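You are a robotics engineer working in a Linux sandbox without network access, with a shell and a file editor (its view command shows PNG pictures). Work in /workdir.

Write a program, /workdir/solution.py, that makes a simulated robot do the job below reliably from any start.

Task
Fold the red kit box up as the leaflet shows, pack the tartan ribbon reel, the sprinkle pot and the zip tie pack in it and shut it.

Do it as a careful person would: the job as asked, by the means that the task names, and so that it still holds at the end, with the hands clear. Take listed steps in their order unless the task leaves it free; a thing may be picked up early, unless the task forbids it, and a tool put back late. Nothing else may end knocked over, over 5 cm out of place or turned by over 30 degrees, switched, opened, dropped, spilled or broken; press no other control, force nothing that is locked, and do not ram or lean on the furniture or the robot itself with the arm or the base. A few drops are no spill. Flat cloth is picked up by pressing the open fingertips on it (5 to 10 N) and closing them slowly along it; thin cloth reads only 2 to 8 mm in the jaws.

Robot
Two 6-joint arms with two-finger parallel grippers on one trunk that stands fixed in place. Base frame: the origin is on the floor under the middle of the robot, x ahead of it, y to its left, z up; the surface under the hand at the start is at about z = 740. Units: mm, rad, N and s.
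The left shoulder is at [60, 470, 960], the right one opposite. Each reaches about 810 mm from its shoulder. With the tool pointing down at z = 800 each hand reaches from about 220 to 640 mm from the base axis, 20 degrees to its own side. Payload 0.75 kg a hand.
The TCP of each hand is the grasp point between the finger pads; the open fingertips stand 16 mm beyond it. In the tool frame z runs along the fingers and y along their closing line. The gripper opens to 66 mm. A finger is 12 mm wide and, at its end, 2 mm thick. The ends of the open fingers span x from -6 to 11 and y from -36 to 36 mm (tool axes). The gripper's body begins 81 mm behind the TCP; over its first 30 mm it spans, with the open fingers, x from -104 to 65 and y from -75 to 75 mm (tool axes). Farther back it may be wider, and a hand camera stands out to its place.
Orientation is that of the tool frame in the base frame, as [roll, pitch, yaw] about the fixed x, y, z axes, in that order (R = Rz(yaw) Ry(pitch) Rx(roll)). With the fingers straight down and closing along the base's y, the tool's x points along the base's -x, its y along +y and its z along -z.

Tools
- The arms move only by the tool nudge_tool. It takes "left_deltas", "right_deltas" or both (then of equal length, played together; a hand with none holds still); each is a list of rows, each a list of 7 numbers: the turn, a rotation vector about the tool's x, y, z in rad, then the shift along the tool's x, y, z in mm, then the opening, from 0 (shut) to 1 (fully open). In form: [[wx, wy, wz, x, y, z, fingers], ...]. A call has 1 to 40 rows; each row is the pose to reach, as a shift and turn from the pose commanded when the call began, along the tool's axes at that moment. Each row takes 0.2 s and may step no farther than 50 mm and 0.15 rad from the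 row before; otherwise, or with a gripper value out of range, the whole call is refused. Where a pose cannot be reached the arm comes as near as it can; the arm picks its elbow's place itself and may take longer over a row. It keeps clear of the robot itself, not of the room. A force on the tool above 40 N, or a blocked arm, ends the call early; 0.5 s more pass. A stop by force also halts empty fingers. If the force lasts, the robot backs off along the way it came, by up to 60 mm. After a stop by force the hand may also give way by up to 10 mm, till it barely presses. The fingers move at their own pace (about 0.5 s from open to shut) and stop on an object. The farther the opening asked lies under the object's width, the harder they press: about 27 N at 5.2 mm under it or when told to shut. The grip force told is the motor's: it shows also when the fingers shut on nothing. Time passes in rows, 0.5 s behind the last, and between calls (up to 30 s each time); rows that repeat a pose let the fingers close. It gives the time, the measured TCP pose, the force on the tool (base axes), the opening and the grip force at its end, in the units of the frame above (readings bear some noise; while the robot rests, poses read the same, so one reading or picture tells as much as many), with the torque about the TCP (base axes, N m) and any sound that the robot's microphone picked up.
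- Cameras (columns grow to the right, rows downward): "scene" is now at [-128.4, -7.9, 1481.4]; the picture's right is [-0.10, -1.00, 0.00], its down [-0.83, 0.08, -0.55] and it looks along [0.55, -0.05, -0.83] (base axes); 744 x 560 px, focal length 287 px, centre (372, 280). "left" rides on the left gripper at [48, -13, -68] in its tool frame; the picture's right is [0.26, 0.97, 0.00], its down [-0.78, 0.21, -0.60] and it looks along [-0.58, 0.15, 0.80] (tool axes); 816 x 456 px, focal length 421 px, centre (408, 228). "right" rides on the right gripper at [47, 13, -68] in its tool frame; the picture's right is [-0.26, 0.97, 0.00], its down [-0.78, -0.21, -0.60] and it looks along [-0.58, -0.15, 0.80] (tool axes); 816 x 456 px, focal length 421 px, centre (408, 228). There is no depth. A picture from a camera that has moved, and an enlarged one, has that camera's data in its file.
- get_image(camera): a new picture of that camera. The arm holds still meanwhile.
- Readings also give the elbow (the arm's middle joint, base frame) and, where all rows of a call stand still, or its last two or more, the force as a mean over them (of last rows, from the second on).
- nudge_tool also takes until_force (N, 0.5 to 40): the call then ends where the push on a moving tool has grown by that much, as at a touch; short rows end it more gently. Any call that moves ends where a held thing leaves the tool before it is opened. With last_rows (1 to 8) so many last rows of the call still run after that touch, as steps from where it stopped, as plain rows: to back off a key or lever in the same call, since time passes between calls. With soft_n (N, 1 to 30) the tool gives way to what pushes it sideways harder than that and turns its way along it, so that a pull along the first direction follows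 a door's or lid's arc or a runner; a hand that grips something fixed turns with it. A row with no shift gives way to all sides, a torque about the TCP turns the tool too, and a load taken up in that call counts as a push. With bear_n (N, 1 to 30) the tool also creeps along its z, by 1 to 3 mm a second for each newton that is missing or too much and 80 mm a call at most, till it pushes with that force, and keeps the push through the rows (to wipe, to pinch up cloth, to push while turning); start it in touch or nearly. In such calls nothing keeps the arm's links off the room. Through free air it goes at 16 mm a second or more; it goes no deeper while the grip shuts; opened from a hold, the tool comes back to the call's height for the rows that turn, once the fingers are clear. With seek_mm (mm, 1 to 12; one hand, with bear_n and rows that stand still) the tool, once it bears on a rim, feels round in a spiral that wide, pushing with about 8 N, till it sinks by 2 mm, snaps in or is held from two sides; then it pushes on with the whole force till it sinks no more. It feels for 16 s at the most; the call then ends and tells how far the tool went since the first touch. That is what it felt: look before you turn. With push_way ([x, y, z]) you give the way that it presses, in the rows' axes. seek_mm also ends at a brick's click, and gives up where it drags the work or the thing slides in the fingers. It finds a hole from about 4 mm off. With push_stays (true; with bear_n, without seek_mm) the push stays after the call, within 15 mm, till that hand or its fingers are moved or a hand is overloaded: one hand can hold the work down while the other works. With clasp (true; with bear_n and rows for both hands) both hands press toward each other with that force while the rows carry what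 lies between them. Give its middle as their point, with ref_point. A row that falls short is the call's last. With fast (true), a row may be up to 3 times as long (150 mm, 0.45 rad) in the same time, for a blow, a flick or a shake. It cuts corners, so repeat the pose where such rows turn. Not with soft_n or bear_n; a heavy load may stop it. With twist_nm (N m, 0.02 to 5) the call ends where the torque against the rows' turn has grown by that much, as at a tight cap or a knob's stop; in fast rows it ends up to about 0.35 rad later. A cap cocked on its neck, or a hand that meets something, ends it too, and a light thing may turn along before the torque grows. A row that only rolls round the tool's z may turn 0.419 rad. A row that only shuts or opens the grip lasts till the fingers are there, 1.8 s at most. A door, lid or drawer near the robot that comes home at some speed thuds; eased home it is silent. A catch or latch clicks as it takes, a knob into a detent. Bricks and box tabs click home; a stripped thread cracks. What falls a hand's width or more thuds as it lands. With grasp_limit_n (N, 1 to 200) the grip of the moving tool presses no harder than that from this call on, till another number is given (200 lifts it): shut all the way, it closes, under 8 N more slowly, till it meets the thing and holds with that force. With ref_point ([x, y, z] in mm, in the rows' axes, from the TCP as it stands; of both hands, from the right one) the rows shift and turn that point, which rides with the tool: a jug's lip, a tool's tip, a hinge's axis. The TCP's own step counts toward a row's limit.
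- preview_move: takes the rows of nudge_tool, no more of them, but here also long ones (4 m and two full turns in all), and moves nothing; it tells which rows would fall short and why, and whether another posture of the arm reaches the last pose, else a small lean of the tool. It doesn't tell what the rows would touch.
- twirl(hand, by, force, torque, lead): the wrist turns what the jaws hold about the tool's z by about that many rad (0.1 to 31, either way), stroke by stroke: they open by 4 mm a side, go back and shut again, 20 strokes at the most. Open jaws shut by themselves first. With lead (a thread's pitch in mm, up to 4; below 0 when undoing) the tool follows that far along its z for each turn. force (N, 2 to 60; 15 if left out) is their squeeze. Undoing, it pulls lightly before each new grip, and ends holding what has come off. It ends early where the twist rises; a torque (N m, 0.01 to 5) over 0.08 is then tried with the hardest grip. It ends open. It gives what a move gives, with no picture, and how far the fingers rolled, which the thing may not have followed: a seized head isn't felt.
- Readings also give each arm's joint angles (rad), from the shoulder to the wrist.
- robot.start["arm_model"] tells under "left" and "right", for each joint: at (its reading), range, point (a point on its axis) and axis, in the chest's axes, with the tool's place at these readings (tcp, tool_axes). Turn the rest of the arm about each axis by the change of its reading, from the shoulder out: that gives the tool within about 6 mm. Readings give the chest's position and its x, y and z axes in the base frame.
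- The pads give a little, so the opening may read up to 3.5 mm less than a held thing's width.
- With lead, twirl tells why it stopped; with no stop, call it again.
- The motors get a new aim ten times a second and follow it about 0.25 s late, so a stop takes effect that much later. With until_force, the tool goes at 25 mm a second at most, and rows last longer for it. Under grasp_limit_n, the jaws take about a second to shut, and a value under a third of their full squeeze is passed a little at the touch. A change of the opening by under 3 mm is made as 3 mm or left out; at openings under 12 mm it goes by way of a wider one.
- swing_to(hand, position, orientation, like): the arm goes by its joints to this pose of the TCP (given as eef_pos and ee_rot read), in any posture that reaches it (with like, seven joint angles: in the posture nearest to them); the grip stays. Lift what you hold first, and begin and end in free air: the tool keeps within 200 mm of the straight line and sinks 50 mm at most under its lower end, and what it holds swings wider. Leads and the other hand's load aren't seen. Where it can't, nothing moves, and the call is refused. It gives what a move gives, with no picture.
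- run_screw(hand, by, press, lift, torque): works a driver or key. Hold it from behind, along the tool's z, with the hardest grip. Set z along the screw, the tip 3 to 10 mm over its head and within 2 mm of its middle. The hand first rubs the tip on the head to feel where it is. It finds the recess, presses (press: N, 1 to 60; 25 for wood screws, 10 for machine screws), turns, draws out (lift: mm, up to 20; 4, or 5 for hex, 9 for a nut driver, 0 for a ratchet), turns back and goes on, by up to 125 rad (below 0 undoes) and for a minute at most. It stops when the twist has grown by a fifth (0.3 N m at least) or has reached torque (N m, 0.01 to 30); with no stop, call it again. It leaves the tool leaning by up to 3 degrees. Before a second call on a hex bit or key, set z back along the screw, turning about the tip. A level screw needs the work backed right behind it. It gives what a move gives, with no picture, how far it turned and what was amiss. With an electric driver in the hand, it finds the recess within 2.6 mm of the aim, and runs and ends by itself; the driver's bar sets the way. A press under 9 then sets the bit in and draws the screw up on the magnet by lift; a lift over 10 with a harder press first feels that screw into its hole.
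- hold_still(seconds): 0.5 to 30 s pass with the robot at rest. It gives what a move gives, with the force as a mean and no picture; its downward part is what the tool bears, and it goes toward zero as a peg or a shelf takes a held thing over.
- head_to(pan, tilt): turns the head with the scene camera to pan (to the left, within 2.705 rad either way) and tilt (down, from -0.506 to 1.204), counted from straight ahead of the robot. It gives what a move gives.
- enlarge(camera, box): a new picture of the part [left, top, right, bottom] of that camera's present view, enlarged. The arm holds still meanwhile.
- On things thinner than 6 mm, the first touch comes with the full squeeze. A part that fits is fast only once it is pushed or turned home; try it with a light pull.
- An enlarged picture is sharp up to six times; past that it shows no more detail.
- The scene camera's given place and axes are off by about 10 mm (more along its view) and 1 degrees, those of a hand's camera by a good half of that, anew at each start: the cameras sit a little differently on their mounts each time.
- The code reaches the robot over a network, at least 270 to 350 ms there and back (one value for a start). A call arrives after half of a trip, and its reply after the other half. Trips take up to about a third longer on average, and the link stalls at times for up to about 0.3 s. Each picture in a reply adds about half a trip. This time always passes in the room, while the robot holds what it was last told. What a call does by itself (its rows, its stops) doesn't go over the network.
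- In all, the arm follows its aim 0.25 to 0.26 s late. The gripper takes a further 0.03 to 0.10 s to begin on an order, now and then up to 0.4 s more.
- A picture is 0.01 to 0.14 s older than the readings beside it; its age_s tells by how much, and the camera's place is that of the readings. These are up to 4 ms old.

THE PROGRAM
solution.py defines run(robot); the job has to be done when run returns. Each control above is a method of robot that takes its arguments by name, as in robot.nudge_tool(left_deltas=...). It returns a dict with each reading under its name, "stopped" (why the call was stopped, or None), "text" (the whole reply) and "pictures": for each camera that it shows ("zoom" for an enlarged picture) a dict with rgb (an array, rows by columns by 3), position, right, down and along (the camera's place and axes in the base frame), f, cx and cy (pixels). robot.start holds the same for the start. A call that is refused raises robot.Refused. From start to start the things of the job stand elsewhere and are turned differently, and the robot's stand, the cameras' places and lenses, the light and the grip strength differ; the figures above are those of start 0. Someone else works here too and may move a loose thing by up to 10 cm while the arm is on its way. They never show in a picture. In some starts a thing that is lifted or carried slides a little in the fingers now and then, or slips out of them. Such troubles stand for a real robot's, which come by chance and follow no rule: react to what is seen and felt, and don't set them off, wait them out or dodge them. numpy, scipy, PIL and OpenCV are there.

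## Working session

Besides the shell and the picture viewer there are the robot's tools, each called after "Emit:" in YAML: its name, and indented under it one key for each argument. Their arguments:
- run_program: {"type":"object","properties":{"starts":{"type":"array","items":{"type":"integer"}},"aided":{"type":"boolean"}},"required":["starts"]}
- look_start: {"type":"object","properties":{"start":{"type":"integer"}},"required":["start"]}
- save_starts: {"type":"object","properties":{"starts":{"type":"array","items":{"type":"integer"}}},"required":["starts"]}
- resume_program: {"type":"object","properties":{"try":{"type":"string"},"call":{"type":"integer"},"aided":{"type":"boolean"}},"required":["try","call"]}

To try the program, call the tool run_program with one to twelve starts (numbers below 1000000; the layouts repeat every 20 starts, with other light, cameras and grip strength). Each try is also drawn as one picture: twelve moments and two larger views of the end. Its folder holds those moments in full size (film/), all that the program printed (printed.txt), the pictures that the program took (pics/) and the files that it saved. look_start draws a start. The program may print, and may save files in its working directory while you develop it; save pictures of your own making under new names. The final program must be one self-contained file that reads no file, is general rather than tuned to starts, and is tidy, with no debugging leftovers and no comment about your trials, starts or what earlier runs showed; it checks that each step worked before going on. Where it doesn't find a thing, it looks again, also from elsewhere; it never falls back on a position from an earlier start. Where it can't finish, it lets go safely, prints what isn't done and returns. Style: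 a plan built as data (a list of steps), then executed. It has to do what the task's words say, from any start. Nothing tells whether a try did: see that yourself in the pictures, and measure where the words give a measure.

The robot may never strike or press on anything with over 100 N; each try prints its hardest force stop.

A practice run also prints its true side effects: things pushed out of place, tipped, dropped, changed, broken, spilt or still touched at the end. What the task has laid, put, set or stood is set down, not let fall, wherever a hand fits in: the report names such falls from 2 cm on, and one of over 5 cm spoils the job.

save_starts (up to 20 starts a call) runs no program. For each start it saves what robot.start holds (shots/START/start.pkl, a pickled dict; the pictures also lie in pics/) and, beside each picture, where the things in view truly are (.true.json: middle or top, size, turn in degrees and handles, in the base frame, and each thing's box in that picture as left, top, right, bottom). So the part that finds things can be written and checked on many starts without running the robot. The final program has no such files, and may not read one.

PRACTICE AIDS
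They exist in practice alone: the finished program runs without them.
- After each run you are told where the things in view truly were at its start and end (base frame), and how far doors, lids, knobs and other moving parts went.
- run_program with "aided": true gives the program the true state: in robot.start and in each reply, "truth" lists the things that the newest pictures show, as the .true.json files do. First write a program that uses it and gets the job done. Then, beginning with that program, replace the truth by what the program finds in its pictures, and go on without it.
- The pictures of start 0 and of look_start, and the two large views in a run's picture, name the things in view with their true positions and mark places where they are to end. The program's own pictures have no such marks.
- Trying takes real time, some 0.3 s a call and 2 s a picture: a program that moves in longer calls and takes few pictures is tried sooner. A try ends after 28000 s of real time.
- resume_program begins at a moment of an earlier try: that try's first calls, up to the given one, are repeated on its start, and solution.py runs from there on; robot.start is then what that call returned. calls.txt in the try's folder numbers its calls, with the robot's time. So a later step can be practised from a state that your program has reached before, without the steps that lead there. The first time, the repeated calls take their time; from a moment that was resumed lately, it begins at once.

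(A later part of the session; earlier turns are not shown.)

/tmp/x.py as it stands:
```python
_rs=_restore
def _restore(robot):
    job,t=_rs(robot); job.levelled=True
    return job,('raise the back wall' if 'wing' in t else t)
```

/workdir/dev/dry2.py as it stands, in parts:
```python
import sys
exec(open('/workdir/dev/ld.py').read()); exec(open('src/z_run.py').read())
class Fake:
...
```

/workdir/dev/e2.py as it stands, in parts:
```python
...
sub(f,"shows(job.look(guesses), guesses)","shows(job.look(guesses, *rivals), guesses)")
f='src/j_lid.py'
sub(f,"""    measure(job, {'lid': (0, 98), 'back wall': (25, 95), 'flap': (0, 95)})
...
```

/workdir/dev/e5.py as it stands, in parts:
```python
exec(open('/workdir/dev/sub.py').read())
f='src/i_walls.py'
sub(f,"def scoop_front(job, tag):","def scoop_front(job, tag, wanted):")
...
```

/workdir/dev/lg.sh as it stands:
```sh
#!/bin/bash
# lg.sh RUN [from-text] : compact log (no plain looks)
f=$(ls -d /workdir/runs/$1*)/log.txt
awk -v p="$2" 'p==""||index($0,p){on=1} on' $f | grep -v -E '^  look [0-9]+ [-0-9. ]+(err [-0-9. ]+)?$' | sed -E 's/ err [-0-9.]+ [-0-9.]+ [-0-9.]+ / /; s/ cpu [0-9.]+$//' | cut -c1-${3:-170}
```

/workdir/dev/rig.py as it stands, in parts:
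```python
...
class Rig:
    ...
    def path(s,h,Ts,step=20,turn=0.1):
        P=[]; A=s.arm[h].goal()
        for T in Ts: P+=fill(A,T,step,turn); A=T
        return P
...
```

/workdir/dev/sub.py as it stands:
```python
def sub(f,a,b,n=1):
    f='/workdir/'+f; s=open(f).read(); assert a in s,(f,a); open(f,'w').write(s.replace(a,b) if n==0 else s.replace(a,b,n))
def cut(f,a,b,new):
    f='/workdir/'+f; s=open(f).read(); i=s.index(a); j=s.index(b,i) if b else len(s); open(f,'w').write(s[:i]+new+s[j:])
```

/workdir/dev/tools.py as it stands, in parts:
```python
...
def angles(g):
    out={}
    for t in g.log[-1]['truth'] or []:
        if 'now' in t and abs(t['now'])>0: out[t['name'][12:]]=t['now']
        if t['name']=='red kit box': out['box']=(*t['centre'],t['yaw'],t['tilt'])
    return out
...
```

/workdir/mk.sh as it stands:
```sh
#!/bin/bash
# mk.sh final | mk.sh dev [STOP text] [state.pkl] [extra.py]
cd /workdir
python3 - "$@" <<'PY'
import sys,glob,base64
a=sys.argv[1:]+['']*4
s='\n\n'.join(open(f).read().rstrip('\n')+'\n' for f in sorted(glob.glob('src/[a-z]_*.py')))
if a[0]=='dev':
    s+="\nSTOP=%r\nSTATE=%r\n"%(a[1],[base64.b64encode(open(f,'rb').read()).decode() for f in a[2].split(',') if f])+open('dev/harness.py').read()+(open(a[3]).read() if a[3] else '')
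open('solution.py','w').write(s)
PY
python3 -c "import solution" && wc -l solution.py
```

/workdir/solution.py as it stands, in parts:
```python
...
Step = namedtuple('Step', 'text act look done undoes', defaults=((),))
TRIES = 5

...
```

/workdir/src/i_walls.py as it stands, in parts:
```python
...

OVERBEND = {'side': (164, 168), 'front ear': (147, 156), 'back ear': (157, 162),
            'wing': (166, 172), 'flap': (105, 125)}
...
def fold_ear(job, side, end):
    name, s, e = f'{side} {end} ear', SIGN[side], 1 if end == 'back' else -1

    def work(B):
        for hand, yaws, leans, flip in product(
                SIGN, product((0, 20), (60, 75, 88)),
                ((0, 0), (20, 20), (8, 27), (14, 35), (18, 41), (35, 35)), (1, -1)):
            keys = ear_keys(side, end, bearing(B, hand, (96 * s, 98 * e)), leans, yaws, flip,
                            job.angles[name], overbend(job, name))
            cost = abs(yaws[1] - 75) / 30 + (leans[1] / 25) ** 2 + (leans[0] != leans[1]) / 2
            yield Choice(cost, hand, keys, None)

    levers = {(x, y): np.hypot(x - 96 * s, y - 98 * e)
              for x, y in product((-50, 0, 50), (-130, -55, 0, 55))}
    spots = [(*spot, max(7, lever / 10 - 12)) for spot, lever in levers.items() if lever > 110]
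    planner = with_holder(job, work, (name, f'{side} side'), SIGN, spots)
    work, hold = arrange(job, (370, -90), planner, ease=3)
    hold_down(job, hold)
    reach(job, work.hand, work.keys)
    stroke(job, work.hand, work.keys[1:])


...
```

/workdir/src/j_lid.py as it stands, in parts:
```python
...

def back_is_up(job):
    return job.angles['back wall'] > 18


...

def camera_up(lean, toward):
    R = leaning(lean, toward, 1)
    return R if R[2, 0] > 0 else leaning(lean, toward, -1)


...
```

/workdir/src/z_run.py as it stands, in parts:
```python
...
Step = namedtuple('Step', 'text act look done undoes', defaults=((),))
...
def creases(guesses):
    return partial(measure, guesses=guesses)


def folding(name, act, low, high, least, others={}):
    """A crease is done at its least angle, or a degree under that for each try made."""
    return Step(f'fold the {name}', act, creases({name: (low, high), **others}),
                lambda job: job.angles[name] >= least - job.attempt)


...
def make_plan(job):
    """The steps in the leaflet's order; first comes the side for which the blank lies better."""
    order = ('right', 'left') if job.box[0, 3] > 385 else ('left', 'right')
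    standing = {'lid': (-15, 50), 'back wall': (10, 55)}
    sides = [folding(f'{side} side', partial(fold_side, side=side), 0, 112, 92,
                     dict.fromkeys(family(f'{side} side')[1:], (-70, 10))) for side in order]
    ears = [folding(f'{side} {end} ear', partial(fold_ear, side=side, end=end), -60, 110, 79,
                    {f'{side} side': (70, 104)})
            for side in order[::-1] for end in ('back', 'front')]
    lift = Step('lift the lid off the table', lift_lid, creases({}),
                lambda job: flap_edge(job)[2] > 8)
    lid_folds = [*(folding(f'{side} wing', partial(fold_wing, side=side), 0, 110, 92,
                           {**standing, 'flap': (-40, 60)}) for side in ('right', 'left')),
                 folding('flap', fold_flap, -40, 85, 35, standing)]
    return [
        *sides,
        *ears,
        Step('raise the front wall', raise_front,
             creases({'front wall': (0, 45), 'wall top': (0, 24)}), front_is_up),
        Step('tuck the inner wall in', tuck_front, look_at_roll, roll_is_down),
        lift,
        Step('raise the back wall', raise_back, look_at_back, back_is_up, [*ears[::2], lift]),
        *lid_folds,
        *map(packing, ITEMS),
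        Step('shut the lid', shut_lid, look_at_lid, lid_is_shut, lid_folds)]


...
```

Emit:
resume_program:
  try: "113_start137"
  call: 301
  aided: true

```text
start 137: the program ran to its end; ended at 1323 s after 147 calls; force stops 0; side effects: none; picture: runs/118_start137/film.png
truly, at the start (base frame, mm): red kit box middle [292.0, -130.0, 741.0], turned 151.0 degrees; tartan ribbon reel middle [514.0, 183.0, 756.0], turned 89.0 degrees; red kit box inside top [291.0, -131.0, 743.0], turned 151.0 degrees; sprinkle pot middle [429.0, 185.0, 757.0], turned 89.0 degrees; zip tie pack middle [344.0, 186.0, 754.0], turned 89.0 degrees; trims tray middle [424.0, 185.0, 746.0], turned 89.0 degrees; towel middle [430.0, 383.0, 761.0], its own corners [[564.0, 397.0, 742.0], [491.0, 445.0, 741.0], [295.0, 319.0, 763.0], [421.0, 398.0, 783.0]], 21% lying open; red kit box left side middle [399.0, -190.0, 741.0], turned to -0.0 degrees (shut 90.0, open 0.0); red kit box front wall middle [355.0, -19.0, 741.0], turned to -0.0 degrees (shut 90.0, open 0.0); red kit box back wall middle [230.0, -241.0, 741.0], turned to -0.0 degrees (shut 90.0, open 0.0); red kit box wall top middle [369.0, 6.0, 741.0], turned to -0.0 degrees (shut 90.0, open 0.0); red kit box left front ear middle [461.0, -79.0, 741.0], turned to -0.0 degrees (shut 90.0, open 0.0); red kit box right side middle [186.0, -70.0, 741.0], turned to 0.0 degrees (shut 90.0, open 0.0); red kit box left back ear middle [336.0, -300.0, 741.0], turned to 0.0 degrees (shut 90.0, open 0.0); red kit box inner wall middle [383.0, 31.0, 741.0], turned to -0.0 degrees (shut 90.0, open 0.0); red kit box right front ear middle [248.0, 41.0, 741.0], turned to 0.0 degrees (shut 90.0, open 0.0)
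truly, at the end (base frame, mm): red kit box middle [389.0, -29.0, 741.0], turned 179.0 degrees; tartan ribbon reel middle [514.0, 183.0, 756.0], turned 89.0 degrees; red kit box inside top [389.0, -31.0, 743.0], turned 179.0 degrees; sprinkle pot middle [429.0, 185.0, 757.0], turned 89.0 degrees; zip tie pack middle [344.0, 186.0, 754.0], turned 89.0 degrees; red kit box lid flap middle [382.0, -343.0, 887.0], turned to 1.2 degrees (shut 90.0, open 0.0); towel middle [430.0, 383.0, 761.0], its own corners [[564.0, 397.0, 742.0], [491.0, 445.0, 741.0], [295.0, 319.0, 763.0], [421.0, 398.0, 783.0]], 21% lying open; red t-shirt middle [474.0, -753.0, 772.0], its own corners (two of the hem, then the upper outer ends) [[470.0, -674.0, 741.0], [478.0, -746.0, 741.0], [376.0, -802.0, 741.0], [551.0, -698.0, 741.0]], the middle of its top edge [451.0, -837.0, 745.0], 21% lying open; red kit box right lid wing middle [272.0, -255.0, 812.0], turned to 0.0 degrees (shut 90.0, open 0.0); red kit box lid middle [384.0, -255.0, 810.0], turned to 35.1 degrees (shut 90.0, open 0.0); red kit box left lid wing middle [496.0, -260.0, 812.0], turned to 0.1 degrees (shut 90.0, open 0.0); trims tray middle [424.0, 185.0, 746.0], turned 89.0 degrees
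truly, parts that move: red kit box left side turns from 90 (shut) to 0 (open) degrees: -0 at the start, -0 to 90.8 on the way, 90.8 at the end; red kit box front wall turns from 90 (shut) to 0 (open) degrees: -0 at the start, -0 to 89.5 on the way, 89.4 at the end; red kit box back wall turns from 90 (shut) to 0 (open) degrees: -0 at the start, -0 to 18.4 on the way, 5.7 at the end; red kit box wall top turns from 90 (shut) to 0 (open) degrees: -0 at the start, -0 to 88.3 on the way, 88.3 at the end; red kit box left front ear turns from 90 (shut) to 0 (open) degrees: -0 at the start, -0 to 89.6 on the way, 89.6 at the end; red kit box right side turns from 90 (shut) to 0 (open) degrees: 0 at the start, 0 to 90.3 on the way, 90.2 at the end; red kit box left back ear turns from 90 (shut) to 0 (open) degrees: 0 at the start, 0 to 127.1 on the way, 85.5 at the end; red kit box inner wall turns from 90 (shut) to 0 (open) degrees: -0 at the start, -0 to 90.9 on the way, 90.9 at the end
NOT DONE raise the back wall
```

```bash
cd /workdir && bash dev/lg.sh 118 | head -40; awk '/^FOLD THE RIGHT BACK EAR/{on=1} /^RAISE THE BACK WALL try 1/{on=0} on' runs/118*/detail.txt | grep -v look | cut -c1-190 | head -24
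```

```text
RAISE THE BACK WALL try 0 call 302 t 822
  plan 302 r 0.2 None l 2.8 (0,-40)
  look 306 377 -79 180.3 iw?96/91 lbe?101/86
  look 311 377 -79 180.4 iw?96/91 bw=2/6 l=38/34 lbe?101/86
FOLD THE RIGHT BACK EAR try 0 call 311 t 855
  plan 311 r 0.3 None l 2.5 (0,-130)
  look 314 377 -79 180.9 iw?96/91 rbe?75/87 lbe?75/86
  look 317 377 -78 180.9 iw?96/91 rbe?75/87 lbe?75/86
  look 321 376 -68 173.5 iw?96/91 l?38/31 rs=91/90 rbe=88/87 lbe?75/85
FOLD THE LEFT BACK EAR try 0 call 321 t 890
  plan 321 r 1.2 None l 1.7 (-50,-130)
  look 324 376 -68 173.5 iw?96/91 l?38/31 lbe?75/85
  look 327 376 -68 173.5 iw?96/91 l?38/31 lbe?75/85
  look 331 386 -61 176.7 iw?96/91 l=38/30 ls=92/91 lbe?75/85
  look 333 386 -61 176.8 iw?96/91 l=38/30 ls=92/91 lbe=86/85
RAISE THE BACK WALL try 1 call 333 t 928
  plan 333 r 0.2 None l 2.7 (30,-40)
  look 336 386 -62 176.8 iw?96/91 l=38/30
  look 339 386 -62 176.8 iw?96/91 l=38/30
  look 344 387 -62 176.8 iw?96/91 bw=2/6 l=38/34
FOLD THE RIGHT BACK EAR try 0 call 344 t 968
  plan 344 r 0.2 None l 1.8 (50,-130)
  look 347 388 -63 176.8 iw?96/91 rbe?75/87 lbe?75/85
  look 350 388 -63 176.8 iw?96/91 rbe?75/87 lbe?75/85
  look 354 381 -56 172.2 iw?96/91 l?38/32 rs=91/90 rbe=88/87 lbe?75/85
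FOLD THE LEFT BACK EAR try 0 call 354 t 998
  plan 354 r 0.9 None l 1.9 (-50,-130)
  look 357 381 -56 172.2 iw?96/91 l?38/32 lbe?75/85
  look 360 381 -56 172.2 iw?96/91 l?38/32 lbe?75/85
  look 364 388 -49 177.7 iw?96/91 l=38/31 ls=92/91 lbe?75/86
  look 366 387 -49 177.8 iw?96/91 l=38/31 ls=92/91 lbe=86/86
RAISE THE BACK WALL try 2 call 366 t 1042
  plan 366 r 0.2 None l 2.7 (30,-40)
  look 369 388 -49 177.8 iw?96/91 l=38/31
  look 372 387 -49 177.8 iw?96/91 l=38/31
  look 377 388 -49 177.8 iw?96/91 bw=2/6 l=38/35
FOLD THE RIGHT BACK EAR try 0 call 377 t 1081
  plan 377 r 0.1 None l 2.0 (0,-130)
  look 380 388 -49 177.7 iw?96/91 rbe?75/87 lbe?75/85
  look 383 388 -49 177.7 iw?96/91 rbe?75/87 lbe?75/85
FOLD THE RIGHT BACK EAR try 0 call 311 t 855
  plan 311 r 0.3 None l 2.5 (0,-130) cpu 0.4
312 nudg t858 | l7 at -2 -37 30 short 1 3 0 push 0 0 0 F -4 5 -6 gap 60 grip 0.1
313 nudg t865 | l27 at 2 -126 87 short -2 1 -1 push 0 0 0 F -8 8 -2 gap 60 grip 0.0
315 nudg t867 | l3 at 1 -127 24 short -1 2 -0 push 0 0 0 F -1 2 3 gap 60 grip 0.1
316 nudg t869 | l7 at 2 -129 1 short -2 4 4 push 0 0 -13 F 1 -0 17 gap 60 grip 0.2
318 nudg t875 | l0 at 2 -129 1 short -2 4 4 push 0 0 -13 F 0 -2 15 gap 60 grip 0.0 | r19 at 41 105 74 short 2 1 -1 push 0 0 0 F 4 3 3 gap 58 grip 0.0
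319 nudg t884 | l0 at 2 -129 1 short -2 4 4 push 0 0 -13 F 0 -1 14 gap 60 grip 0.0 | r40 at 68 32 10 short -28 65 64 push 0 0 0 F 8 7 3 gap 58 grip 0.1
320 nudg t890 | l0 at 2 -129 1 short -2 4 4 push 0 0 -13 F -0 -1 15 gap 60 grip 0.0 | r27 at 40 97 74 short -0 -0 -0 push 0 0 0 F 1 1 -7 gap 58 grip 0.0
FOLD THE LEFT BACK EAR try 0 call 321 t 890
  plan 321 r 1.2 None l 1.7 (-50,-130) cpu 0.4
322 nudg t893 | l6 at 16 -116 30 short -2 2 0 push 0 0 0 F -3 3 -5 gap 60 grip 0.0
323 nudg t895 | l7 at -50 -126 85 short -1 1 0 push 0 0 0 F 11 -8 0 gap 60 grip 0.1
325 nudg t898 | l3 at -50 -127 23 short -0 1 -0 push 0 0 0 F -2 1 3 gap 60 grip 0.1
326 nudg t900 | l6 at -49 -127 -0 short -2 2 4 push 0 0 -11 F -7 5 16 gap 59 grip 0.2
328 nudg t905 | l0 at -48 -127 -0 short -2 2 4 push 0 0 -11 F 9 -5 13 gap 60 grip 0.1 | r19 at -40 110 74 short -1 -1 1 push 0 0 0 F 9 6 1 gap 58 grip 0.0
329 nudg t914 | l0 at -49 -128 -0 short -2 2 4 push 0 0 -11 F 4 -3 13 gap 60 grip 0.1 | r40 at -74 32 12 short 36 67 63 push 0 0 0 F 4 8 4 gap 58 grip 0.3
330 nudg t922 | l0 at -49 -128 -0 short -1 2 4 push 0 0 -11 F 1 -2 13 gap 60 grip 0.1 | r37 at -39 100 76 short 0 -1 -0 push 0 0 0 F 2 2 -6 gap 58 grip 0.1
332 nudg t928 | l0 at -46 -117 -0 short -1 3 4 push 0 0 -11 F 2 -1 13 gap 60 grip 0.1 | r15 at 31 503 244 short -1 -2 0 push 0 0 0 F -8 1 2 gap 58 grip 0.1
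FOLD THE RIGHT BACK EAR try 0 call 344 t 968
  plan 344 r 0.2 None l 1.8 (50,-130) cpu 0.4
345 nudg t971 | l7 at 33 -35 31 short -1 -1 -1 push 0 0 0 F -4 4 -6 gap 60 grip 0.1
346 nudg t974 | l8 at 50 -126 87 short 0 0 -2 push 0 0 0 F -7 8 -3 gap 60 grip 0.3
348 nudg t976 | l3 at 53 -128 24 short -2 1 -0 push 0 0 0 F -2 1 3 gap 60 grip 0.1
```

View /workdir/runs/118_start137/film.png

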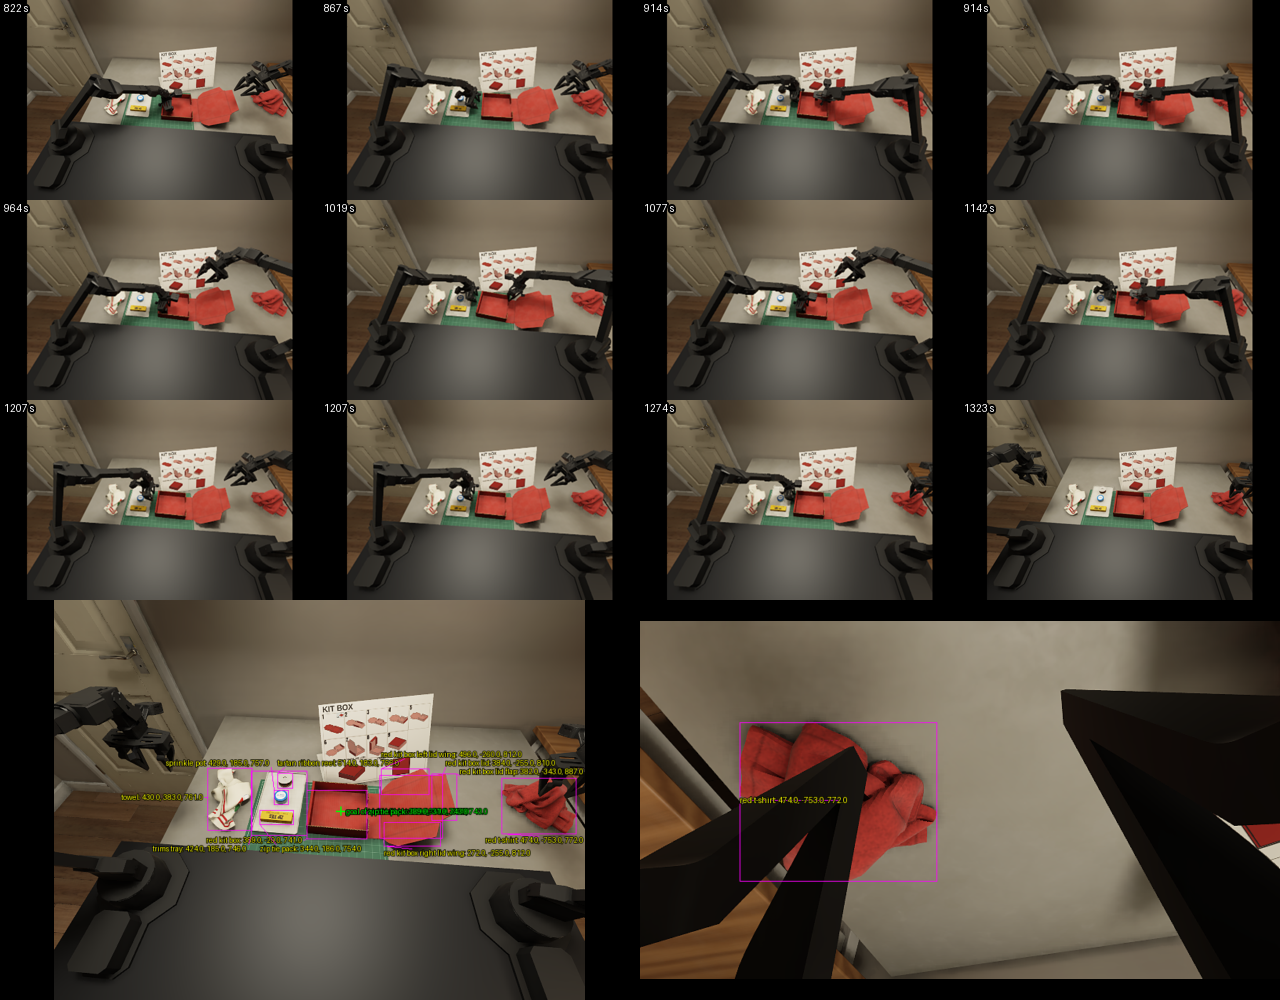

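```bash
cd /workdir && awk '/^RAISE THE BACK WALL try 0/{on=1} /^RAISE THE BACK WALL try 2/{on=0} on' runs/116*/detail.txt | cut -c1-200 | head -34
```

```text
RAISE THE BACK WALL try 0 call 302 t 822
  plan 302 r 1.6 None l 1.1 (0,-40) cpu 0.1
303 nudg t826 | l7 at -2 -39 30 short 1 4 0 push 0 0 0 F -2 4 -5 gap 60 grip 0.0
304 nudg t828 | l6 at -1 -35 55 short 0 -0 -1 push 0 0 0 F 9 -14 1 gap 60 grip 0.0
  look 305 377 -79 180.4 err 3.3 2.5 0.7 iw?96/91 lbe?101/86
306 nudg t830 | l2 at 0 -34 23 short -1 -0 -0 push 0 0 0 F -2 2 3 gap 60 grip 0.1
307 nudg t833 | l8 at 1 -36 3 short -2 1 1 push 0 0 -19 F -9 14 22 gap 60 grip 0.0
  look 308 377 -79 180.4 err 3.2 2.5 0.7 iw?96/91 lbe?101/86
309 nudg t839 | l0 at 1 -36 3 short -2 1 1 push 0 0 -19 F -8 10 22 gap 60 grip 0.1 | r21 at 1 310 79 short -1 0 1 push 0 0 0 F -3 2 4 gap 0 grip 18.8
310 nudg t848 | l0 at 1 -36 3 short -2 1 1 push 0 0 -19 F -5 6 21 gap 60 grip 0.1 | r40 at -1 144 55 short 1 84 126 push 0 0 0 F -2 3 -6 gap 0 grip 18.4
   # 311 a hand was blocked stopped in row 19 (right hand): the force on the tool passed its limit at 40 N (the readings are from after the stop); the commanded pose is now the measured one [('l', [-5
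  !! 311 Trying to raise the back wall: a hand was blocked.
312 nudg t855 | l9 at -1 -52 46 short -2 -1 1 push 0 0 0 F -9 13 -4 gap 66 grip 0.0
313 nudg t858 | r9 at -5 146 91 short -2 -0 1 push 0 0 0 F -7 -3 -7 gap 66 grip 0.0
314 nudg t862 | l17 at 45 -559 243 short 0 -0 1 push 0 0 0 F -8 1 1 gap 66 grip 0.1
315 swin t863 | l0 at 48 -560 243 short -3 1 2 push 0 0 0 F -3 0 -3 gap 66 grip 0.2
316 nudg t864 | l1 at 48 -560 243 short -3 1 2 push 0 0 0 F -3 1 -4 gap 66 grip 0.1
317 swin t865 | l0 at 48 -560 243 short -3 1 1 push 0 0 0 F -4 -0 -4 gap 66 grip 0.1
318 nudg t870 | r22 at 53 481 245 short -2 -1 -1 push 0 0 0 F -1 1 -7 gap 66 grip 0.1
319 swin t871 | r0 at 53 482 246 short -2 -2 -2 push 0 0 0 F 1 1 -6 gap 66 grip 0.2
320 nudg t872 | r1 at 53 482 246 short -1 -2 -2 push 0 0 0 F -0 2 -5 gap 66 grip 0.1
321 swin t874 | r0 at 53 482 247 short -1 -2 -2 push 0 0 0 F 0 1 -5 gap 66 grip 0.1
  look 325 381 2 180.1 err 2.9 2.9 0.6 iw?96/91 bw=6/10 l=47/45 lbe?101/85
RAISE THE BACK WALL try 1 call 325 t 874
  plan 325 r 1.9 None l 0.1 (0,-40) cpu 0.6
326 nudg t883 | l16 at 0 -35 55 short 1 -0 -1 push 0 0 0 F 7 -8 2 gap 60 grip 0.0
  look 327 381 2 180.1 err 2.7 2.3 0.5 iw?96/91 lbe?101/85
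328 nudg t885 | l2 at 1 -35 22 short -1 -0 1 push 0 0 0 F -1 2 4 gap 60 grip 0.0
329 nudg t887 | l8 at 3 -36 3 short -2 1 1 push 0 0 -19 F -9 9 25 gap 59 grip 0.0
  look 330 381 2 180.1 err 2.7 2.2 0.5 iw?96/91 lbe?101/85
331 nudg t892 | l0 at 3 -36 3 short -2 1 1 push 0 0 -19 F -4 4 23 gap 59 grip 0.0 | r18 at 0 282 124 short -0 -0 2 push 0 0 0 F -2 2 4 gap 0 grip 25.7
332 nudg t901 | l0 at 3 -36 3 short -2 1 1 push 0 0 -19 F -4 3 22 gap 59 grip 0.0 | r40 at 2 128 64 short -2 99 116 push 0 0 0 F 2 4 -5 gap 0 grip 25.6
   # 333 a hand was blocked stopped in row 14 (right hand): the force on the tool passed its limit at 40 N (the readings are from after the stop); the commanded pose is now the measured one [('l', [-4
  !! 333 Trying to raise the back wall: a hand was blocked.
```

```bash
cd /workdir && python3 - <<'E'
import sys; sys.path.insert(0,'dev')
from sub import *
f='src/i_walls.py'
sub(f,'''    levers = {(x, y): np.hypot(x - 96 * s, y - 98 * e)
              for x, y in product((-50, 0, 50), (-130, -55, 0, 55))}
''','''    ys = (-55, 0, 55) + (-130,) * int(job.angles['front wall'] < 5)
    levers = {(x, y): np.hypot(x - 96 * s, y - 98 * e) for x, y in product((-50, 0, 50), ys)}
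''')
E
./mk.sh dev "right wing" runs/113_start137/state_301.pkl /tmp/x.py; sed -i 's/^TRIES = 5/TRIES = 3/' solution.py;  grep -E "EAR try 0" runs/107_start13[05]/log.txt
```

```text
2494 solution.py
runs/107_start130/log.txt:FOLD THE RIGHT BACK EAR try 0 call 245 t 564
runs/107_start130/log.txt:FOLD THE RIGHT FRONT EAR try 0 call 268 t 629
runs/107_start130/log.txt:FOLD THE LEFT BACK EAR try 0 call 279 t 666
runs/107_start130/log.txt:FOLD THE LEFT FRONT EAR try 0 call 290 t 711
runs/107_start135/log.txt:FOLD THE RIGHT BACK EAR try 0 call 139 t 361
runs/107_start135/log.txt:FOLD THE RIGHT FRONT EAR try 0 call 160 t 422
runs/107_start135/log.txt:FOLD THE LEFT BACK EAR try 0 call 171 t 460
runs/107_start135/log.txt:FOLD THE LEFT FRONT EAR try 0 call 184 t 510
```

Emit:
resume_program:
  try: "113_start137"
  call: 301
  aided: true

```text
start 137: the program ran to its end; ended at 1149 s after 83 calls; force stops 0; side effects: none; picture: runs/119_start137/film.png
truly, at the start (base frame, mm): red kit box middle [292.0, -130.0, 741.0], turned 151.0 degrees; tartan ribbon reel middle [514.0, 183.0, 756.0], turned 89.0 degrees; red kit box inside top [291.0, -131.0, 743.0], turned 151.0 degrees; sprinkle pot middle [429.0, 185.0, 757.0], turned 89.0 degrees; zip tie pack middle [344.0, 186.0, 754.0], turned 89.0 degrees; trims tray middle [424.0, 185.0, 746.0], turned 89.0 degrees; towel middle [430.0, 383.0, 761.0], its own corners [[564.0, 397.0, 742.0], [491.0, 445.0, 741.0], [295.0, 319.0, 763.0], [421.0, 398.0, 783.0]], 21% lying open; red kit box left side middle [399.0, -190.0, 741.0], turned to -0.0 degrees (shut 90.0, open 0.0); red kit box front wall middle [355.0, -19.0, 741.0], turned to -0.0 degrees (shut 90.0, open 0.0); red kit box back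 wall middle [230.0, -241.0, 741.0], turned to -0.0 degrees (shut 90.0, open 0.0); red kit box wall top middle [369.0, 6.0, 741.0], turned to -0.0 degrees (shut 90.0, open 0.0); red kit box left front ear middle [461.0, -79.0, 741.0], turned to -0.0 degrees (shut 90.0, open 0.0); red kit box right side middle [186.0, -70.0, 741.0], turned to 0.0 degrees (shut 90.0, open 0.0); red kit box left back ear middle [336.0, -300.0, 741.0], turned to 0.0 degrees (shut 90.0, open 0.0); red kit box inner wall middle [383.0, 31.0, 741.0], turned to -0.0 degrees (shut 90.0, open 0.0); red kit box right front ear middle [248.0, 41.0, 741.0], turned to 0.0 degrees (shut 90.0, open 0.0)
truly, at the end (base frame, mm): red kit box middle [393.0, -68.0, 741.0], turned -180.0 degrees; tartan ribbon reel middle [514.0, 183.0, 756.0], turned 89.0 degrees; red kit box inside top [393.0, -70.0, 743.0], turned -180.0 degrees; sprinkle pot middle [429.0, 185.0, 757.0], turned 89.0 degrees; zip tie pack middle [344.0, 186.0, 754.0], turned 89.0 degrees; red kit box lid flap middle [393.0, -383.0, 886.0], turned to 1.2 degrees (shut 90.0, open 0.0); towel middle [430.0, 383.0, 761.0], its own corners [[564.0, 397.0, 742.0], [491.0, 445.0, 741.0], [295.0, 319.0, 763.0], [421.0, 398.0, 783.0]], 21% lying open; red kit box right lid wing middle [281.0, -297.0, 811.0], turned to 0.0 degrees (shut 90.0, open 0.0); red t-shirt middle [474.0, -753.0, 772.0], its own corners (two of the hem, then the upper outer ends) [[470.0, -674.0, 741.0], [478.0, -746.0, 741.0], [376.0, -802.0, 741.0], [551.0, -698.0, 741.0]], the middle of its top edge [451.0, -837.0, 745.0], 21% lying open; red kit box lid middle [393.0, -294.0, 809.0], turned to 34.7 degrees (shut 90.0, open 0.0); red kit box left lid wing middle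 [505.0, -296.0, 811.0], turned to 0.1 degrees (shut 90.0, open 0.0); trims tray middle [424.0, 185.0, 746.0], turned 89.0 degrees
truly, parts that move: red kit box left side turns from 90 (shut) to 0 (open) degrees: -0 at the start, -0 to 90.8 on the way, 90.8 at the end; red kit box front wall turns from 90 (shut) to 0 (open) degrees: -0 at the start, -0 to 89.4 on the way, 89.4 at the end; red kit box back wall turns from 90 (shut) to 0 (open) degrees: -0 at the start, -0 to 18.4 on the way, 5.6 at the end; red kit box wall top turns from 90 (shut) to 0 (open) degrees: -0 at the start, -0 to 88.3 on the way, 88.3 at the end; red kit box left front ear turns from 90 (shut) to 0 (open) degrees: -0 at the start, -0 to 89.6 on the way, 89.6 at the end; red kit box right side turns from 90 (shut) to 0 (open) degrees: 0 at the start, 0 to 90.3 on the way, 90.2 at the end; red kit box left back ear turns from 90 (shut) to 0 (open) degrees: 0 at the start, 0 to 85.6 on the way, 85.5 at the end; red kit box inner wall turns from 90 (shut) to 0 (open) degrees: -0 at the start, -0 to 90.9 on the way, 90.9 at the end
Trying to fold the left back ear: the hands find no postures for it.
Trying to fold the left back ear: the hands find no postures for it.
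NOT DONE raise the back wall
```

```bash
cd /workdir && bash dev/lg.sh 119 | head -40
```

```text
RAISE THE BACK WALL try 0 call 302 t 822
  plan 302 r 0.2 None l 2.8 (0,-40)
  look 306 377 -79 180.4 iw?96/91 lbe?101/86
  look 311 377 -79 180.3 iw?96/91 bw=2/6 l=38/34 lbe?101/86
FOLD THE RIGHT BACK EAR try 0 call 311 t 855
  slide 311 377 -79 180.3 -> 400 -66 180.3 ['r(0,30)']
  look 316 377 -79 180.5 iw?96/91 rbe?75/87 lbe?75/86
  look 320 395 -68 180.2 iw?96/91 l?38/32 rbe?75/87 lbe?75/86
  look 322 399 -65 180.1 iw?96/91 l?38/32 rbe?75/87 lbe?75/86
  plan 323 r 3.2 None l 3.4 (0,-55)
  look 326 399 -66 180.3 iw?96/91 l=38/32 rbe?75/87 lbe?75/86
  look 329 399 -66 180.3 iw?96/91 l=38/32 rbe?75/87 lbe?75/86
  look 334 399 -66 180.2 iw?96/91 l?38/32 rs=91/90 rbe=95/94 lbe?75/86
FOLD THE LEFT BACK EAR try 0 call 334 t 931
  !! 334 Trying to fold the left back ear: the hands find no postures for it.
  look 341 398 -66 180.5 iw?96/91 l=38/32 ls=92/91 lbe=86/86
RAISE THE BACK WALL try 1 call 341 t 978
  plan 341 r 0.2 None l 2.4 (30,-40)
  look 343 398 -66 180.5 iw?96/91 l=38/32
  look 346 398 -66 180.5 iw?96/91 l=38/32
  look 351 398 -66 180.4 iw?96/91 bw=2/6 l=38/34
FOLD THE RIGHT BACK EAR try 0 call 351 t 1013
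  plan 351 r 3.2 None l 3.2 (0,-55)
  look 354 398 -66 180.4 iw?96/91 rbe?75/94 lbe?75/86
  look 357 398 -65 180.4 iw?96/91 rbe?75/94 lbe?75/86
  look 362 398 -66 180.4 iw?96/91 rs=91/90 rbe=95/95 lbe?75/86
FOLD THE LEFT BACK EAR try 0 call 362 t 1054
  !! 362 Trying to fold the left back ear: the hands find no postures for it.
  look 369 397 -65 180.6 iw?96/91 ls=92/91 lbe=86/86
RAISE THE BACK WALL try 2 call 369 t 1101
  plan 369 r 0.2 None l 2.5 (30,-40)
  look 371 397 -65 180.6 iw?96/91
  look 374 397 -65 180.6 iw?96/91
  look 379 397 -65 180.6 iw?96/91 bw=3/6 l=38/35
  !! 379 NOT DONE raise the back wall
END 384 t 1149
```

```bash
cd /workdir && python3 - <<'E'
import sys; sys.path.insert(0,'dev')
from sub import *
f='src/i_walls.py'
sub(f,'''    ys = (-55, 0, 55) + (-130,) * int(job.angles['front wall'] < 5)
    levers = {(x, y): np.hypot(x - 96 * s, y - 98 * e) for x, y in product((-50, 0, 50), ys)}
''','''    levers = {(x, y): np.hypot(x - 96 * s, y - 98 * e)
              for x, y in product((-50, 0, 50), (-130, -55, 0, 55))}
''')
sub(f,"'back ear': (157, 162)","'back ear': (154, 160)")
f='src/j_lid.py'
cut(f,'def back_is_up','def camera_up','')
f='src/z_run.py'
sub(f,'''    ears = [folding(f'{side} {end} ear', partial(fold_ear, side=side, end=end), -60, 110, 79,
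                    {f'{side} side': (70, 104)})
            for side in order[::-1] for end in ('back', 'front')]
''','''    ears = [folding(f'{side} {end} ear', partial(fold_ear, side=side, end=end), -60, 110, least,
                    {f'{side} side': (70, 104)})
            for side in order[::-1] for end, least in (('back', 88), ('front', 79))]
''')
sub(f,"""        Step('raise the back wall', raise_back, look_at_back, back_is_up, [*ears[::2], lift]),
""","""        Step('raise the back wall', raise_back, creases({'back wall': (0, 50), 'lid': (0, 50)}),
             lambda job: job.angles['back wall'] > 18, [lift]),
""")
E
bash dev/lg.sh 107_start130 | awk '/^FOLD THE RIGHT SIDE/{on=1} /^FOLD THE RIGHT BACK/{on=0} on' | cut -c1-140; bash dev/lg.sh 107_start130 "PACK THE SPRINKLE POT" | awk '/^PACK THE ZIP/{exit} 1' | cut -c1-150
```

```text
FOLD THE RIGHT SIDE try 0 call 196 t 420
  slide 196 368 -124 178.0 -> 398 -90 178.0 ['r(0,30)']
  plan 207 r 0.9 (-80,-35,0,1) l 0.6 (-45,-120)
  look 216 398 -90 177.6 rs?0/7
  look 228 417 -92 175.1 rs=57/88 rfe?-30/-12 rbe=-6/-12
FOLD THE RIGHT SIDE try 1 call 228 t 514
  plan 228 r 1.5 (-80,10,0,1) l 0.8 (-15,-80)
  look 230 417 -92 175.1 rs=57/88 rfe?-30/-12 rbe=-6/-12
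  look 233 417 -92 175.2 rs=57/88 rfe?-30/-12 rbe=-6/-12
  look 245 433 -90 174.0 rs=92/92 rfe=-26/-26 rbe=-26/-26
PACK THE SPRINKLE POT try 0 call 483 t 1252
  plan 483 l 0.3 None l 1.1 (-28,-31)
  spot 486 sprink 360 238 0.0 merit 0.00 err 42.3 -38.9 yaw 0 tilt 0
  look 488 339 -71 179.8 wt=84/90 iw?96/90
  spot 489 sprink 311 278 0.0 merit 0.99 err -7.2 1.0 yaw 0 tilt 0
PACK THE SPRINKLE POT try 1 call 489 t 1264
  plan 489 l 0.5 None l 1.1 (-28,-31)
  spot 492 sprink 309 280 0.0 merit 0.99 err -9.0 3.0 yaw 0 tilt 0
  look 496 339 -71 179.8 wt=84/90 iw?96/90
  look 500 339 -71 179.8 wt=84/90 iw?96/90
  spot 501 sprink 364 -38 0.0 merit 0.99 err -2.9 4.2 yaw 0 tilt 0
```

```bash
cd /workdir && for r in runs/107_*; do echo "$(basename $r): $(grep -E 'try [1-9]' $r/log.txt | sed -E 's/ call.*//; s/FOLD THE //; s/ try /:/' | tr 'A-Z' 'a-z' | tr '\n' ',')"; done; bash dev/lg.sh 107_start130 | awk '/^FOLD THE RIGHT SIDE/{exit} 1' | cut -c1-140; ./mk.sh dev
```

```text
107_start130: find the blank:1,find the blank:2,right side:1,raise the front wall:1,lift the lid off the table:1,pack the sprinkle pot:1,
107_start131: lift the lid off the table:1,lift the lid off the table:2,
107_start132: right side:1,tuck the inner wall in:1,lift the lid off the table:1,
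107_start133: right side:1,lift the lid off the table:1,
107_start134: right side:1,
107_start135: right side:1,lift the lid off the table:1,
107_start136: right side:1,lift the lid off the table:1,
107_start137: right side:1,lift the lid off the table:1,lift the lid off the table:2,lift the lid off the table:3,lift the lid off the table:4,
107_start138: right side:1,lift the lid off the table:1,lift the lid off the table:2,
107_start139: raise the front wall:1,shut the lid:1,shut the lid:2,shut the lid:3,shut the lid:4,
FIND THE BLANK try 0 call 0 t 0
  spot 5 thing 621 -85 353.7 merit 1.00 
  spot 5 thing 386 272 358.3 merit 0.99 
  spot 6 tartan 299 276 0.0 merit 0.96 err -5.0 15.3 yaw 0 tilt 0
  spot 6 sprink 383 272 0.0 merit 1.00 err -6.0 14.1 yaw 0 tilt 0
  spot 6 zip ti 467 270 88.0 merit 1.00 err -6.6 15.7 yaw 0 tilt 0
  !! 56 Trying to find the blank: a hand camera saw too little of it.
FIND THE BLANK try 1 call 58 t 118
  spot 63 thing 621 -86 354.3 merit 1.00 
  spot 63 thing 385 272 358.3 merit 0.99 
  spot 64 tartan 299 276 0.0 merit 0.95 err -5.0 15.3 yaw 0 tilt 0
  spot 64 sprink 383 272 0.0 merit 1.00 err -6.4 14.1 yaw 0 tilt 0
  spot 64 zip ti 467 270 88.0 merit 1.00 err -7.0 15.7 yaw 0 tilt 0
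  !! 114 Trying to find the blank: a hand camera saw too little of it.
FIND THE BLANK try 2 call 116 t 238
  spot 121 thing 621 -86 354.0 merit 1.00 
  spot 121 thing 385 272 358.3 merit 0.99 
  spot 122 tartan 299 276 0.0 merit 0.95 err -5.0 15.3 yaw 0 tilt 0
  spot 122 sprink 383 272 0.0 merit 1.00 err -6.0 14.1 yaw 0 tilt 0
  spot 122 zip ti 467 270 88.0 merit 1.00 err -7.0 15.7 yaw 0 tilt 0
  spot 174 thing 620 -99 354.0 merit 1.00 
  spot 174 thing 384 260 358.3 merit 0.99 
  spot 175 tartan 298 264 0.0 merit 0.95 err -6.2 2.9 yaw 0 tilt 0
  spot 175 sprink 382 260 0.0 merit 1.00 err -7.2 1.6 yaw 0 tilt 0
  spot 175 zip ti 466 257 88.9 merit 1.00 err -8.2 3.3 yaw 1 tilt 0
  calib 0.68 ('l', [-0.8, 0.1, 0.3, 0.2, 2.5, -3.1], [0.7, -0.4, 0.1]) ('r', [0.5, -0.0, -0.0, 1.0, -0.6, 0.5], [0.3, -0.0, 0.5]) ['platform
FOLD THE LEFT SIDE try 0 call 175 t 343
  plan 175 r 0.9 (40,85,0,1) l 2.7 (45,40)
  look 184 377 -123 178.0 ls?0/10
  look 196 368 -124 178.0 ls=98/97 lfe=-45/-44 lbe=-45/-44
2480 solution.py
```

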